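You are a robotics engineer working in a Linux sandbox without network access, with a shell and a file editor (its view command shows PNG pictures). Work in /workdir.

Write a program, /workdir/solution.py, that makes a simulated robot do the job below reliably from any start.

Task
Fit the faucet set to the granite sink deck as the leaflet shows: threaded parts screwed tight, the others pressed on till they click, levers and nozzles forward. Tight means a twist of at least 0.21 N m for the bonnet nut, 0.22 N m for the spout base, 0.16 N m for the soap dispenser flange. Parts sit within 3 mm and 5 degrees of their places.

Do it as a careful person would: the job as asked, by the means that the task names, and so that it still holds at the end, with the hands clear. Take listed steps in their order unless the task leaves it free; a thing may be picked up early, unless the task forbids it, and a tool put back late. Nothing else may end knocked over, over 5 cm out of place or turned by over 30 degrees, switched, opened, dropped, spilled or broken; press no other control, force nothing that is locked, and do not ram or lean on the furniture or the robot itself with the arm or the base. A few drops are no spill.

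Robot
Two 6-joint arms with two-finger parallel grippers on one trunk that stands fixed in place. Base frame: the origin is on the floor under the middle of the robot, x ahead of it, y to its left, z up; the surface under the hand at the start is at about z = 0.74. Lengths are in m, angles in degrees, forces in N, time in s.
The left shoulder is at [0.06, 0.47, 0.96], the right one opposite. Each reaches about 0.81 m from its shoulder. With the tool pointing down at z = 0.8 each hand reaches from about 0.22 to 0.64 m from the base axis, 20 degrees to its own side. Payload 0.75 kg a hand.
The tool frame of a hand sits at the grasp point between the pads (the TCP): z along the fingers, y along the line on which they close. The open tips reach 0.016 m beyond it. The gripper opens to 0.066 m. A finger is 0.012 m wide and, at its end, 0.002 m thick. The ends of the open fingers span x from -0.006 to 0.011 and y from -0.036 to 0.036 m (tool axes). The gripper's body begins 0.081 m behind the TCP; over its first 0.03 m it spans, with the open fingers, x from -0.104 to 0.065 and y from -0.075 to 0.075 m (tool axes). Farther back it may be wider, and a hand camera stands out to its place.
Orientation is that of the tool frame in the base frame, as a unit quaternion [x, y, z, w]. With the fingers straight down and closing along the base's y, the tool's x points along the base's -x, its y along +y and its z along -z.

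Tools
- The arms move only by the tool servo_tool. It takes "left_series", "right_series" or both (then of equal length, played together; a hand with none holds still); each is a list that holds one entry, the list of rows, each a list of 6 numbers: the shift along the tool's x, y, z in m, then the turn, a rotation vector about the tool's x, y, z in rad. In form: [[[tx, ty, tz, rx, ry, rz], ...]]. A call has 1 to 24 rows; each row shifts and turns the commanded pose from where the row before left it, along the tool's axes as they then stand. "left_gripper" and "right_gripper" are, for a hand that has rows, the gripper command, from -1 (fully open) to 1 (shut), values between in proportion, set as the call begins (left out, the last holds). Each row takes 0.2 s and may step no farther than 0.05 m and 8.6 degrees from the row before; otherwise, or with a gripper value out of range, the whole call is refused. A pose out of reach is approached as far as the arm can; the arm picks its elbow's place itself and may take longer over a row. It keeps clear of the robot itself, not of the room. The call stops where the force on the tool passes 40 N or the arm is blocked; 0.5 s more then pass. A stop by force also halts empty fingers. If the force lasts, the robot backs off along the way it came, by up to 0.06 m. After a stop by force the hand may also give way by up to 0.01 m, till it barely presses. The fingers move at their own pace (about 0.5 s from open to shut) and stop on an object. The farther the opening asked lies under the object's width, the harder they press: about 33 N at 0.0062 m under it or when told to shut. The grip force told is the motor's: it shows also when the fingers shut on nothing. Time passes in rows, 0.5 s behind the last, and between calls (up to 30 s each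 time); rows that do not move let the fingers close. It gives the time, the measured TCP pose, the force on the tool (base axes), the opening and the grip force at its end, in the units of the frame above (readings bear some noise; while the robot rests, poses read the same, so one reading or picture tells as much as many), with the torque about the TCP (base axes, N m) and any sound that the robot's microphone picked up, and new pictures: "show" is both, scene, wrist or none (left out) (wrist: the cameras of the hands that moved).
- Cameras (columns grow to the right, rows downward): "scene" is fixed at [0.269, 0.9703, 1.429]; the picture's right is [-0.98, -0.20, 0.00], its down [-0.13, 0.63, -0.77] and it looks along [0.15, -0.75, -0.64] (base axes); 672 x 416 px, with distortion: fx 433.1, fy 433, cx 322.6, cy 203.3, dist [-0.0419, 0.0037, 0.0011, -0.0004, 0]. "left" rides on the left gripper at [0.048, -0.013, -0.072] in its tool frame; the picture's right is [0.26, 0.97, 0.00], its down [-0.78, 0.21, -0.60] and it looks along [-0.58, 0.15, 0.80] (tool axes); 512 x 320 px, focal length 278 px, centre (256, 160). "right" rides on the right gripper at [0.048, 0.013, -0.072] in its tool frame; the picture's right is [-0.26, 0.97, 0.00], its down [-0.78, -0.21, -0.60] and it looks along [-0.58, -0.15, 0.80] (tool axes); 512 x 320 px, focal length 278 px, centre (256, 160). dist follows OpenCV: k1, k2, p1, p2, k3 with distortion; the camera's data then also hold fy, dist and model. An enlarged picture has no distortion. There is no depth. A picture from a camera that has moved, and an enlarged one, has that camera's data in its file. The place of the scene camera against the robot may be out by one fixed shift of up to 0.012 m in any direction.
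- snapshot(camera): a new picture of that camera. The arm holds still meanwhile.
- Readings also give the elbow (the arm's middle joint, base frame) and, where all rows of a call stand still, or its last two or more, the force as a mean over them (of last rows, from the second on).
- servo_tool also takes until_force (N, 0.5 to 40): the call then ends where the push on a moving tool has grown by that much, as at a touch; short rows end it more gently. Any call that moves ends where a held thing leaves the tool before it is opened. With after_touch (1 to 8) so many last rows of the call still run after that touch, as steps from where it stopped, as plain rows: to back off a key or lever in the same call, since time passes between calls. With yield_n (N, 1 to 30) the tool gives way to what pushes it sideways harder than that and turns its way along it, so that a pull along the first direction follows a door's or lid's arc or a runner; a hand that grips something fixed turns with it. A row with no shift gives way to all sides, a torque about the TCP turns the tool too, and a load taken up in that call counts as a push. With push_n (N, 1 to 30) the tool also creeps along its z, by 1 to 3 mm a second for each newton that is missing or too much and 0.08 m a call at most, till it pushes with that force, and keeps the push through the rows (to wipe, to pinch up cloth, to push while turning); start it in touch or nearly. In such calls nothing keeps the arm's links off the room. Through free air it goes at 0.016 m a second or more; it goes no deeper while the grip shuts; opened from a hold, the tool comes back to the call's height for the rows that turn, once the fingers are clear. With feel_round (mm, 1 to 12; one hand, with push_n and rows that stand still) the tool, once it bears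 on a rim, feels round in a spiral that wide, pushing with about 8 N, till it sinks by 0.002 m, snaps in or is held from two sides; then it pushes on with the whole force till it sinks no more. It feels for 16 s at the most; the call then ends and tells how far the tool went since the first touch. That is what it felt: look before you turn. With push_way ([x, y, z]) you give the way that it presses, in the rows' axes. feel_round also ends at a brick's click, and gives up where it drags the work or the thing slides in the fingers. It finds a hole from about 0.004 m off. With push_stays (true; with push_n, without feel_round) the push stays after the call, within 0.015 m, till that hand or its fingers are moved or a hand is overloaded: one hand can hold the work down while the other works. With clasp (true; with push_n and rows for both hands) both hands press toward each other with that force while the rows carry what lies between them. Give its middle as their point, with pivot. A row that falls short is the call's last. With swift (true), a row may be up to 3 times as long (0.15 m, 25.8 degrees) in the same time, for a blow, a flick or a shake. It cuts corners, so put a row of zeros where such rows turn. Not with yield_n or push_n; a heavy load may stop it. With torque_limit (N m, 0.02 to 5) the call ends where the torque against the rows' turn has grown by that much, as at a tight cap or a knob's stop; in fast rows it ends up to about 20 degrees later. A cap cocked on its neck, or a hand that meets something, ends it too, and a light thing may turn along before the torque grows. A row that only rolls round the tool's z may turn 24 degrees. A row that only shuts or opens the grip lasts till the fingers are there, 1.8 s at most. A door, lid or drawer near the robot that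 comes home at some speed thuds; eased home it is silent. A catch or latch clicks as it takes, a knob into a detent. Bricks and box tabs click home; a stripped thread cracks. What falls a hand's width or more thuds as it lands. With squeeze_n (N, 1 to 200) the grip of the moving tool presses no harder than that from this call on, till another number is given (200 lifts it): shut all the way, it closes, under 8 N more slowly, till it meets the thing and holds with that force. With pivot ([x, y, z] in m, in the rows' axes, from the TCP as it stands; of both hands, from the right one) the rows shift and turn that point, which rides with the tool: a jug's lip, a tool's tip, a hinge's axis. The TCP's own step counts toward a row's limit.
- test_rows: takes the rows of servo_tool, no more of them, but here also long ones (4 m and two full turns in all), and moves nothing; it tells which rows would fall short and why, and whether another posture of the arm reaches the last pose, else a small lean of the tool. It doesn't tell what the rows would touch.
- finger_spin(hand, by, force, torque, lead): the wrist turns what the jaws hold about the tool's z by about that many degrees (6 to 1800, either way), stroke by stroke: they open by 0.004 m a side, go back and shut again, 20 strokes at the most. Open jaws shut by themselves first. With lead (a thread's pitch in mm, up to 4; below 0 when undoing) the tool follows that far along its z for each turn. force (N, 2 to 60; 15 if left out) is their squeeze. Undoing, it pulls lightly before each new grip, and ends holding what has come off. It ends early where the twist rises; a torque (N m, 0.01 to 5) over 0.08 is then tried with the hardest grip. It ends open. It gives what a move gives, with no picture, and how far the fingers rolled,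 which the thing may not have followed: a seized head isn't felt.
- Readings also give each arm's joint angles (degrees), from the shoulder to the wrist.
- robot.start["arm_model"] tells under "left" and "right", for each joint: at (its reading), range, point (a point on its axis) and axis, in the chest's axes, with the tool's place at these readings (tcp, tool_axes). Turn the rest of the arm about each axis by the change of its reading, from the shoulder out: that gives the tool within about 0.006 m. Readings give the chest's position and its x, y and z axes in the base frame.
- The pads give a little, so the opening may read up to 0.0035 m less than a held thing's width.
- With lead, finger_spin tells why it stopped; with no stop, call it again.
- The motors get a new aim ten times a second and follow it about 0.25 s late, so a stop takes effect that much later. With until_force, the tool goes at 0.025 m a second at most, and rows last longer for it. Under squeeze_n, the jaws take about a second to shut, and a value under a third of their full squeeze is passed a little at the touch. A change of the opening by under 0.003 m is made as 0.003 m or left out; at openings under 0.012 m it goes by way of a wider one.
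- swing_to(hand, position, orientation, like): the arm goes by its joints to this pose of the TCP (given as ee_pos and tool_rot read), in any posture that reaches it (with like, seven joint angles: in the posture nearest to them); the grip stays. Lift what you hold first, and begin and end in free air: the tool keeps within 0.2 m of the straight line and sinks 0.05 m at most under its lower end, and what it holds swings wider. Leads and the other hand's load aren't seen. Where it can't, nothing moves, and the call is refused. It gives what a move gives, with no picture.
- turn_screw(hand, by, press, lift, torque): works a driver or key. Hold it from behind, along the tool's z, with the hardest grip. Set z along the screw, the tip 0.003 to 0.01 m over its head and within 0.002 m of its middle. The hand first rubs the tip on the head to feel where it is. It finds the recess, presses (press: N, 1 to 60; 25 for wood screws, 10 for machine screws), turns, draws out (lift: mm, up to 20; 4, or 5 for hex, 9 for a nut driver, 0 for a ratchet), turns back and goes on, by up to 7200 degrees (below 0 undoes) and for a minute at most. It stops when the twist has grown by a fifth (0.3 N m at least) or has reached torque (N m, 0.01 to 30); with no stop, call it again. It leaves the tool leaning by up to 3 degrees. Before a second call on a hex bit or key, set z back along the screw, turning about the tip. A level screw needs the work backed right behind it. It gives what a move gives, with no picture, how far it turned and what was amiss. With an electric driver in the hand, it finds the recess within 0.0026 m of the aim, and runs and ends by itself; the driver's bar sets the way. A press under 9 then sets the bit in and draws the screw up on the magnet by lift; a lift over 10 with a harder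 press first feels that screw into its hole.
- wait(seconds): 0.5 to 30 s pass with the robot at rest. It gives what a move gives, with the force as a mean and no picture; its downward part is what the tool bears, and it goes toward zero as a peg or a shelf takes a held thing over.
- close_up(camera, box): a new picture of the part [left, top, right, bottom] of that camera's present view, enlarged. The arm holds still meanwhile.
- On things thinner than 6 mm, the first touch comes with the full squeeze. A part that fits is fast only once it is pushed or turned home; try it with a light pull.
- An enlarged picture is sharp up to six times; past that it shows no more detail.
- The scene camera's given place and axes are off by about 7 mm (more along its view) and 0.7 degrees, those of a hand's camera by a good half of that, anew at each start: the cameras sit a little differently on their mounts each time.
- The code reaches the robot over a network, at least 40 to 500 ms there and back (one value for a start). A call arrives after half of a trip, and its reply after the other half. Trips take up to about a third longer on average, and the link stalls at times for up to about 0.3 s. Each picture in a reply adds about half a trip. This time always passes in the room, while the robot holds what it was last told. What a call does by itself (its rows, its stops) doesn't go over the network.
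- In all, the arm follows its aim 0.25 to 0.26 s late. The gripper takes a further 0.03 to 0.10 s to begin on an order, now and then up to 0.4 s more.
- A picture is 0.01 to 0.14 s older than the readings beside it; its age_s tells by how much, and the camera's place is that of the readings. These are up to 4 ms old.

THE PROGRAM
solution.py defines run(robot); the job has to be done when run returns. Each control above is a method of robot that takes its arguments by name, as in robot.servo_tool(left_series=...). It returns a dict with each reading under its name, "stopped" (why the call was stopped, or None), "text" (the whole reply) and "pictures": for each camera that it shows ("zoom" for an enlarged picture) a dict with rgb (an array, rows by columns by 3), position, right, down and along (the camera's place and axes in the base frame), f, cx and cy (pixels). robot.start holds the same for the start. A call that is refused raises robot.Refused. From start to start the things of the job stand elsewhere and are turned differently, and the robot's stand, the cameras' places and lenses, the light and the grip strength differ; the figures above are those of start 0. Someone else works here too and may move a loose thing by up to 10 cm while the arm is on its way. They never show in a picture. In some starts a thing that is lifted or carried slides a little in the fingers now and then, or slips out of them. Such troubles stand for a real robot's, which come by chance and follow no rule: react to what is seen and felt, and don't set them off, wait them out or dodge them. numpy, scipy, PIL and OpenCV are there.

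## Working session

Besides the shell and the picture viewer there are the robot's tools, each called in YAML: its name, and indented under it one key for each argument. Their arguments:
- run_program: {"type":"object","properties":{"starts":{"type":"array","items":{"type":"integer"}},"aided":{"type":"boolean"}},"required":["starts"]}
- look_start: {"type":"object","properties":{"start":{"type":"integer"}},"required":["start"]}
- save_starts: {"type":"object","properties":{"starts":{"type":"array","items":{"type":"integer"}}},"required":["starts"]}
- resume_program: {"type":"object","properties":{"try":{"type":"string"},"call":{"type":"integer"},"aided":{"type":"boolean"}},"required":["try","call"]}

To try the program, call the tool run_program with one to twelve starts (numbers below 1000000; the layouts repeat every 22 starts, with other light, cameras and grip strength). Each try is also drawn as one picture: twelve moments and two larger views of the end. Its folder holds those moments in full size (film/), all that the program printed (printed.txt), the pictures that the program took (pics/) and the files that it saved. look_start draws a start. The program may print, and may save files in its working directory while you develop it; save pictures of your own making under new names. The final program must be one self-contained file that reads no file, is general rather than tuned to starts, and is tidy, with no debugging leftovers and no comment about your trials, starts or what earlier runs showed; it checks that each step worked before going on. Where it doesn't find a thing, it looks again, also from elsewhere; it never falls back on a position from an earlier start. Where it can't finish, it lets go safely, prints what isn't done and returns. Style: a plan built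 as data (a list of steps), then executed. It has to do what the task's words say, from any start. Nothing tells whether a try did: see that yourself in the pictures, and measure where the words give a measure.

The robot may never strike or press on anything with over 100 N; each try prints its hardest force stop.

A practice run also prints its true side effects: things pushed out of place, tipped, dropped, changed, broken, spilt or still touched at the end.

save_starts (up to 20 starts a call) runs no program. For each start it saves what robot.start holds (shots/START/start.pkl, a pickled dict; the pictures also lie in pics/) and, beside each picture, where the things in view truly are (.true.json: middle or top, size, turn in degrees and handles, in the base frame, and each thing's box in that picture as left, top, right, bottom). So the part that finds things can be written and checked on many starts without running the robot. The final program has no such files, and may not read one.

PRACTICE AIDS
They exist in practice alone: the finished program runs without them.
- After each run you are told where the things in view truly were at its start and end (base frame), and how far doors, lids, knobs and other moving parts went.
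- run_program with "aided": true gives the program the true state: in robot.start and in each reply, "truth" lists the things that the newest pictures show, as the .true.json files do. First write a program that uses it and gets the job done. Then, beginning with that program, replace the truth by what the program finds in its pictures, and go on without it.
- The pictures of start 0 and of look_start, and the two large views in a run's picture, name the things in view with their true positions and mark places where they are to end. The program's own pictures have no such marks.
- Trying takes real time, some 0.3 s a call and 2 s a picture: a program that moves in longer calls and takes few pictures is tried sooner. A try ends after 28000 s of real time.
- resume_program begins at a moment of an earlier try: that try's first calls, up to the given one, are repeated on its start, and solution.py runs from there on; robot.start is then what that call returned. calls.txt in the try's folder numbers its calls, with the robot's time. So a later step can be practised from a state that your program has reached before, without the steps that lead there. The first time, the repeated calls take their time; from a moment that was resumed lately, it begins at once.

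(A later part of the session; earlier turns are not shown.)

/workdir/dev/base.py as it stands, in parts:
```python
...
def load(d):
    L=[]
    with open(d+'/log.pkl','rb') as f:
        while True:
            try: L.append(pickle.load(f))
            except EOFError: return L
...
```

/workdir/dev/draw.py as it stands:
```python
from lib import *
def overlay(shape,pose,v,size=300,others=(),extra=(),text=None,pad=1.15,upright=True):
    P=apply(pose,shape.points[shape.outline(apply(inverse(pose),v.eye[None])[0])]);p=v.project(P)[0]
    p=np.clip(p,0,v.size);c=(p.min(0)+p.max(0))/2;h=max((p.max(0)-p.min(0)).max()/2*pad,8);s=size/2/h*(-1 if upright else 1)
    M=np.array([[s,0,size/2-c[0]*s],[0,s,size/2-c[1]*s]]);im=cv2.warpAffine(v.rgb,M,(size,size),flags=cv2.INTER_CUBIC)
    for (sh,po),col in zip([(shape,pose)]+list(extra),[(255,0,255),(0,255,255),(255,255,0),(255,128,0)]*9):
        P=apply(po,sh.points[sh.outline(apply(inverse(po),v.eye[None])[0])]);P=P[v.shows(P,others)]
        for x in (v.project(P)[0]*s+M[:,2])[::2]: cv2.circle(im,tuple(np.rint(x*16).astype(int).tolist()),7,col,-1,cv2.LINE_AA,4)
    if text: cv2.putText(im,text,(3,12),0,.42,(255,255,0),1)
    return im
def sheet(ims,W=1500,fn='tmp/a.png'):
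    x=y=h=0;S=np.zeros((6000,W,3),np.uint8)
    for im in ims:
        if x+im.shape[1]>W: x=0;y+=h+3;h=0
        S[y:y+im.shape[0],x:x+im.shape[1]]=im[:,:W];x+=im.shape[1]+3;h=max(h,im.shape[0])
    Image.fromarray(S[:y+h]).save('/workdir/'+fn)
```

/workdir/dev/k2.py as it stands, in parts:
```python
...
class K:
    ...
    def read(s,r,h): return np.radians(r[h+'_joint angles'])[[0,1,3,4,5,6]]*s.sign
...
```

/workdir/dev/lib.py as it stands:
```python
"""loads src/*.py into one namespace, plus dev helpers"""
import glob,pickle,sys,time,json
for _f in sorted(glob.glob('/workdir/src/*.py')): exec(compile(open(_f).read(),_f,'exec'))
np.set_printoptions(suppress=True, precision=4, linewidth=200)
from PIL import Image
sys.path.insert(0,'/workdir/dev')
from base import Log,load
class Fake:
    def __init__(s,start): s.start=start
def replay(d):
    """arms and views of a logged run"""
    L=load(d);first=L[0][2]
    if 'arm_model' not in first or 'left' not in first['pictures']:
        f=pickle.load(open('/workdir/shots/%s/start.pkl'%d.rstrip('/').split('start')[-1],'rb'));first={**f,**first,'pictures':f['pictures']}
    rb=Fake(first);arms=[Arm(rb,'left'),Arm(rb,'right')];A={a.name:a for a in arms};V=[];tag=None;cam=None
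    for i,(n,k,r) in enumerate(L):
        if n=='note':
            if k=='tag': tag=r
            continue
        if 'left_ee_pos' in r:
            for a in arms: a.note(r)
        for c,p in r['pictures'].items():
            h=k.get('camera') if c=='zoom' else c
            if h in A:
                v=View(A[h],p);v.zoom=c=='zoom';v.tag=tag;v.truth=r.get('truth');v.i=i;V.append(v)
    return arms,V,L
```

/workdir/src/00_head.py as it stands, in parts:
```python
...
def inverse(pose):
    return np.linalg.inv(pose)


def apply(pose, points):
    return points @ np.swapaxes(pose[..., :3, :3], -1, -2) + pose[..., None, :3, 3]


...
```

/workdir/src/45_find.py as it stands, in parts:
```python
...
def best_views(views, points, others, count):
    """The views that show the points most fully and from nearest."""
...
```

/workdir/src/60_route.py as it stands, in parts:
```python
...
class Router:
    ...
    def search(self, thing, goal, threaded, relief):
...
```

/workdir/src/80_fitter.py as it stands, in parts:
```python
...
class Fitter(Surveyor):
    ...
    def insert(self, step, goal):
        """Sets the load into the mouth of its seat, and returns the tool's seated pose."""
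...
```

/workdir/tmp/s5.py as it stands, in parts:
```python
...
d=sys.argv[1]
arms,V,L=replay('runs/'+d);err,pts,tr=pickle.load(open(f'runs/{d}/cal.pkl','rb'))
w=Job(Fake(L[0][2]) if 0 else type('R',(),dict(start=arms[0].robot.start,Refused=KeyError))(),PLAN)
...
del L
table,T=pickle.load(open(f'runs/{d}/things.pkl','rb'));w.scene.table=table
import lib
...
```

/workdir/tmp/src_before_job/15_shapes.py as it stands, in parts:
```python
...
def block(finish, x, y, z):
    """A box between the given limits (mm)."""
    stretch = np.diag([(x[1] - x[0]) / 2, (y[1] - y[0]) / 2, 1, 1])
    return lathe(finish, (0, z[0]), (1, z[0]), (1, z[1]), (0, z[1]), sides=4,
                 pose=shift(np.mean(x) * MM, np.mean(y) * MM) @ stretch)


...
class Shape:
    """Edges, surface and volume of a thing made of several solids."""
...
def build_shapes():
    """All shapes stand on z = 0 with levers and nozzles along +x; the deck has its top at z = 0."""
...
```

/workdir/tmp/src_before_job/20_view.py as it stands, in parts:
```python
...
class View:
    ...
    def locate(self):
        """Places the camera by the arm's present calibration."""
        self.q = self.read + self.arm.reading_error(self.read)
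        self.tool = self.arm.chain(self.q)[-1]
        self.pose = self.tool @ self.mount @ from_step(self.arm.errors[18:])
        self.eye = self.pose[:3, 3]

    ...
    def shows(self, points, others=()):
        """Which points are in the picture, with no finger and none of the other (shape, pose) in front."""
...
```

View /workdir/tmp/a.png

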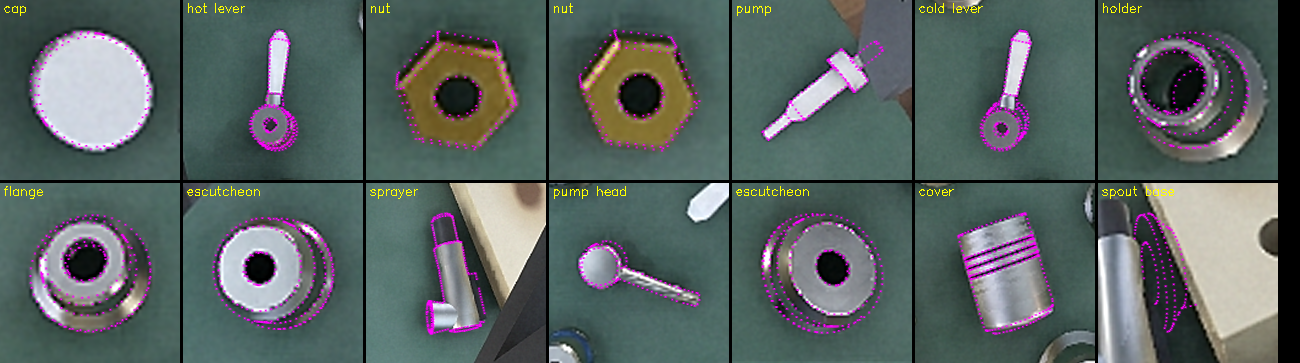

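```bash
cd /workdir; python3 - <<'E'
import re
for n in (1,14,3,10):
    L=open(f'runs/033_start{n}/out.txt').read().split('\n');row=None
    for l in L:
        if l.startswith('STEP'): st=l.split('#')[0][5:]
        if 'fit deck+' in l: row=[]
        m=re.search(r'err \[([^]]*)\]',l)
        if m and row is not None:
            e=m[1].split();row.append(('*' if 'push' in l else '')+f'{e[0]},{e[1]}')
        if l.startswith('  enter') and row is not None:
            if n in(1,14) or 0: print(n,st[:12],' '.join(row[:9]))
            row=None
E
```

```text
1 0 gasket  1.5,-0.5 0.7,-0.1 0.5,-0.3 *-1.3,0.5 *-0.6,0.5 *0.5,0.6 *0.3,0.6
1 1 blue cartr -1.3,0.6 0.5,-1.3 0.2,-0.1 *-0.7,0.2 *0.1,-0.6 *0.4,-0.6 *0.2,-0.3
1 2 red cartri 0.0,0.0 -0.5,0.6 -0.7,1.1 *0.2,0.2 *0.9,0.2 *0.6,0.1
1 3 spout base -2.2,1.2 -1.9,0.4 -1.2,-0.2 *0.2,-1.0 *0.6,-1.2 *0.9,-1.9 *1.2,-2.2 1.7,-2.1 1.9,-3.0
1 4 nut  -0.5,0.1 -1.0,0.1 -1.1,0.0 0.3,-0.6 0.0,-0.8 -1.0,-0.3 -0.7,-0.1 *-0.8,-0.5 *-0.5,-0.4
1 5 nut  -0.4,0.6 1.3,-1.0 -1.3,-0.2 -1.2,-0.3 1.1,-1.2 -1.4,-0.4 -1.0,0.4 *0.6,-0.3 *-0.4,0.1
1 6 escutcheon -0.6,-0.1 -0.6,0.3 0.4,0.1 0.1,0.6 0.4,1.7 0.8,1.6 *-0.5,0.2 *-0.4,-0.4 *-0.4,-0.6
1 7 escutcheon -0.1,1.5 -1.4,1.1 0.8,-0.3 -0.1,0.2 0.5,-0.1 -0.0,-0.2 *-1.2,1.3 *-1.0,0.9 *-0.9,0.8
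1 8 cold lever -1.5,0.2 -0.6,1.4 -0.7,1.5 *0.9,0.2 *1.7,-0.0 *0.1,1.2
1 9 hot lever  -2.3,1.4 -0.7,-0.4 1.2,-1.1 *-0.3,-0.2 *-0.5,-0.1
1 10 blue butt -0.2,1.8 -0.2,0.1 -0.2,-0.1 *-0.3,-0.3 *-0.3,-0.3 *0.4,-0.2
1 11 red butto 1.2,0.7 0.7,1.1 0.9,1.0 *-0.5,0.7 *-0.1,0.1
1 12 cap  0.7,0.4 0.8,0.5 0.1,0.3 *-0.2,0.4 *-0.8,0.6
1 13 cover  -0.6,-0.6 1.0,-1.5 -0.5,-0.7 *0.4,0.1 *-1.0,1.3 *-1.3,1.0 *-1.4,1.0
1 14 flange  4.1,1.9 1.2,-0.5 1.2,-0.5 *1.0,-0.5 *1.0,-0.6 *1.0,-0.5 *0.7,-0.7 0.5,0.2 1.0,0.5
1 15 holder  0.6,-0.4 1.2,0.1 -0.4,-1.3 *-1.0,-1.3
1 16 pump  -0.3,-1.4 -0.3,-1.5 0.3,-0.9 1.1,-0.2 0.7,-0.2 *-0.0,-0.3 *-1.3,0.2 *-0.9,0.5 *-0.8,0.2
1 17 pump head 0.5,0.7 0.4,-0.2 0.4,-1.3 *0.7,-1.3 *2.1,-0.1 *1.9,-0.3 *1.7,-0.5 -0.2,-0.5 0.6,0.1
1 18 sprayer  -0.6,0.4 1.0,-1.1 1.1,-0.6 *0.5,-0.8 *0.1,-1.0 *-0.8,-0.6 *-0.7,-0.5
1 19 spout  1.0,-0.9 0.4,-0.8 0.1,-0.6 *-0.5,0.7 *-0.0,1.1 *-0.6,1.5
14 0 gasket  1.0,0.6 0.6,1.1 0.6,0.7 *-0.8,1.6 *-1.3,1.0
14 1 blue cartr 0.1,0.7 0.3,0.7 0.7,0.9 *-0.9,-1.4 *-0.6,-1.0 *0.2,-0.5
14 2 red cartri 0.7,0.6 1.1,0.5 0.1,1.2 *-0.0,1.3 *-0.1,0.8 *0.6,0.3
14 3 spout base 0.8,-0.2 -0.4,1.5 0.1,1.0 *0.5,1.3 *0.1,0.9 *-0.0,0.3 *-0.0,0.6
14 4 nut  1.2,1.3 -1.1,0.7 -0.7,-0.4 -1.0,-0.5 0.7,-0.3 0.2,0.5 0.1,0.5 *-0.3,0.8 *-0.1,-0.4
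14 5 nut  0.4,0.5 1.0,-0.3 -0.3,0.3 -0.2,0.1 -0.3,-0.2 -1.1,0.1 -0.8,-0.2 *0.1,-0.9 *-0.0,-0.5
14 6 escutcheon -2.5,-0.6 -1.9,-0.2 -0.3,1.6 -1.1,1.4 -0.4,0.3 -0.5,0.2 *-0.6,-1.4 *-0.2,-1.0 *-0.9,-0.6
14 7 escutcheon -0.3,-2.1 0.8,1.5 0.4,1.5 0.8,1.2 -0.3,1.1 0.2,0.4 *-1.0,1.5 *0.4,0.9 *-1.4,0.1
14 8 cold lever 0.9,0.8 -0.6,1.6 -0.2,1.2 *-0.5,1.1 *-0.8,0.3
14 9 hot lever  1.3,0.5 -0.3,1.2 0.4,0.8 *-0.6,1.5 *-0.8,1.1 *-0.3,0.6
14 10 blue butt -2.9,-0.9 -1.5,0.6 0.1,1.3 *0.2,-1.3 *0.9,-0.4 *0.6,-0.1
14 11 red butto 2.4,0.6 1.9,-0.4 -0.0,-0.3 *-0.7,0.1 *-0.5,0.3
14 12 cap  1.5,-0.9 -0.4,-0.5 0.7,-0.9 *-1.9,0.1 *-0.8,0.0 *-0.3,0.3
14 13 cover  -1.8,-0.5 -0.2,0.2 0.6,0.2 *0.9,0.4 *0.2,0.3 *-1.9,1.4 *-2.7,1.0
14 14 flange  -0.1,-2.6 1.0,-2.7 0.8,-1.1 *-0.3,0.9 *-0.6,1.5 *-1.0,2.7 *-1.1,2.4
14 15 holder  -1.5,-1.1 -0.2,-0.5 1.6,0.4 *-0.8,-1.3 *0.1,-0.9 *-0.5,-0.8
```

```bash
cd /workdir; cat > tmp/s6.py <<'E'
import sys;sys.path.insert(0,'dev')
from lib import *
from draw import overlay,sheet
d='032_start16'
arms,V,L=replay('runs/'+d);err,pts,tr=pickle.load(open(f'runs/{d}/cal.pkl','rb'))
for a,e in zip(arms,err): a.errors=e
V=[v for v in V[2:] if not v.zoom]
for v in V: v.locate()
table,T=pickle.load(open(f'runs/{d}/things.pkl','rb'));S=build_shapes()
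tray=[p for k,p,l in T if k=='tray'][0];g=[p for k,p,l in T if k=='gasket'][0];x=(inverse(tray)@g)[:3,3];print(x)
rails=Shape(*[block('wood',(x[0]*1e3-32,x[0]*1e3+32),(y-2,y+2),(38,45)) for y in(-13,13)])
ims=[overlay(rails,tray,v,size=330,pad=1.6) for v in best_views(V,apply(g,S['gasket'].points),[],4)]
ims+=[overlay(S['deck'],[p for k,p,l in T if k=='deck'][0],v,size=440,pad=.8) for v in sorted([v for v in V if v.shows(apply([p for k,p,l in T if k=='deck'][0],S['deck'].sparse)).mean()>.3],key=lambda v:v.eye[0])[:3]]
sheet(ims,W=1340)
E
OMP_NUM_THREADS=1 python3 tmp/s6.py
```

```text
[-0.0846 -0.0003  0.0444]
```

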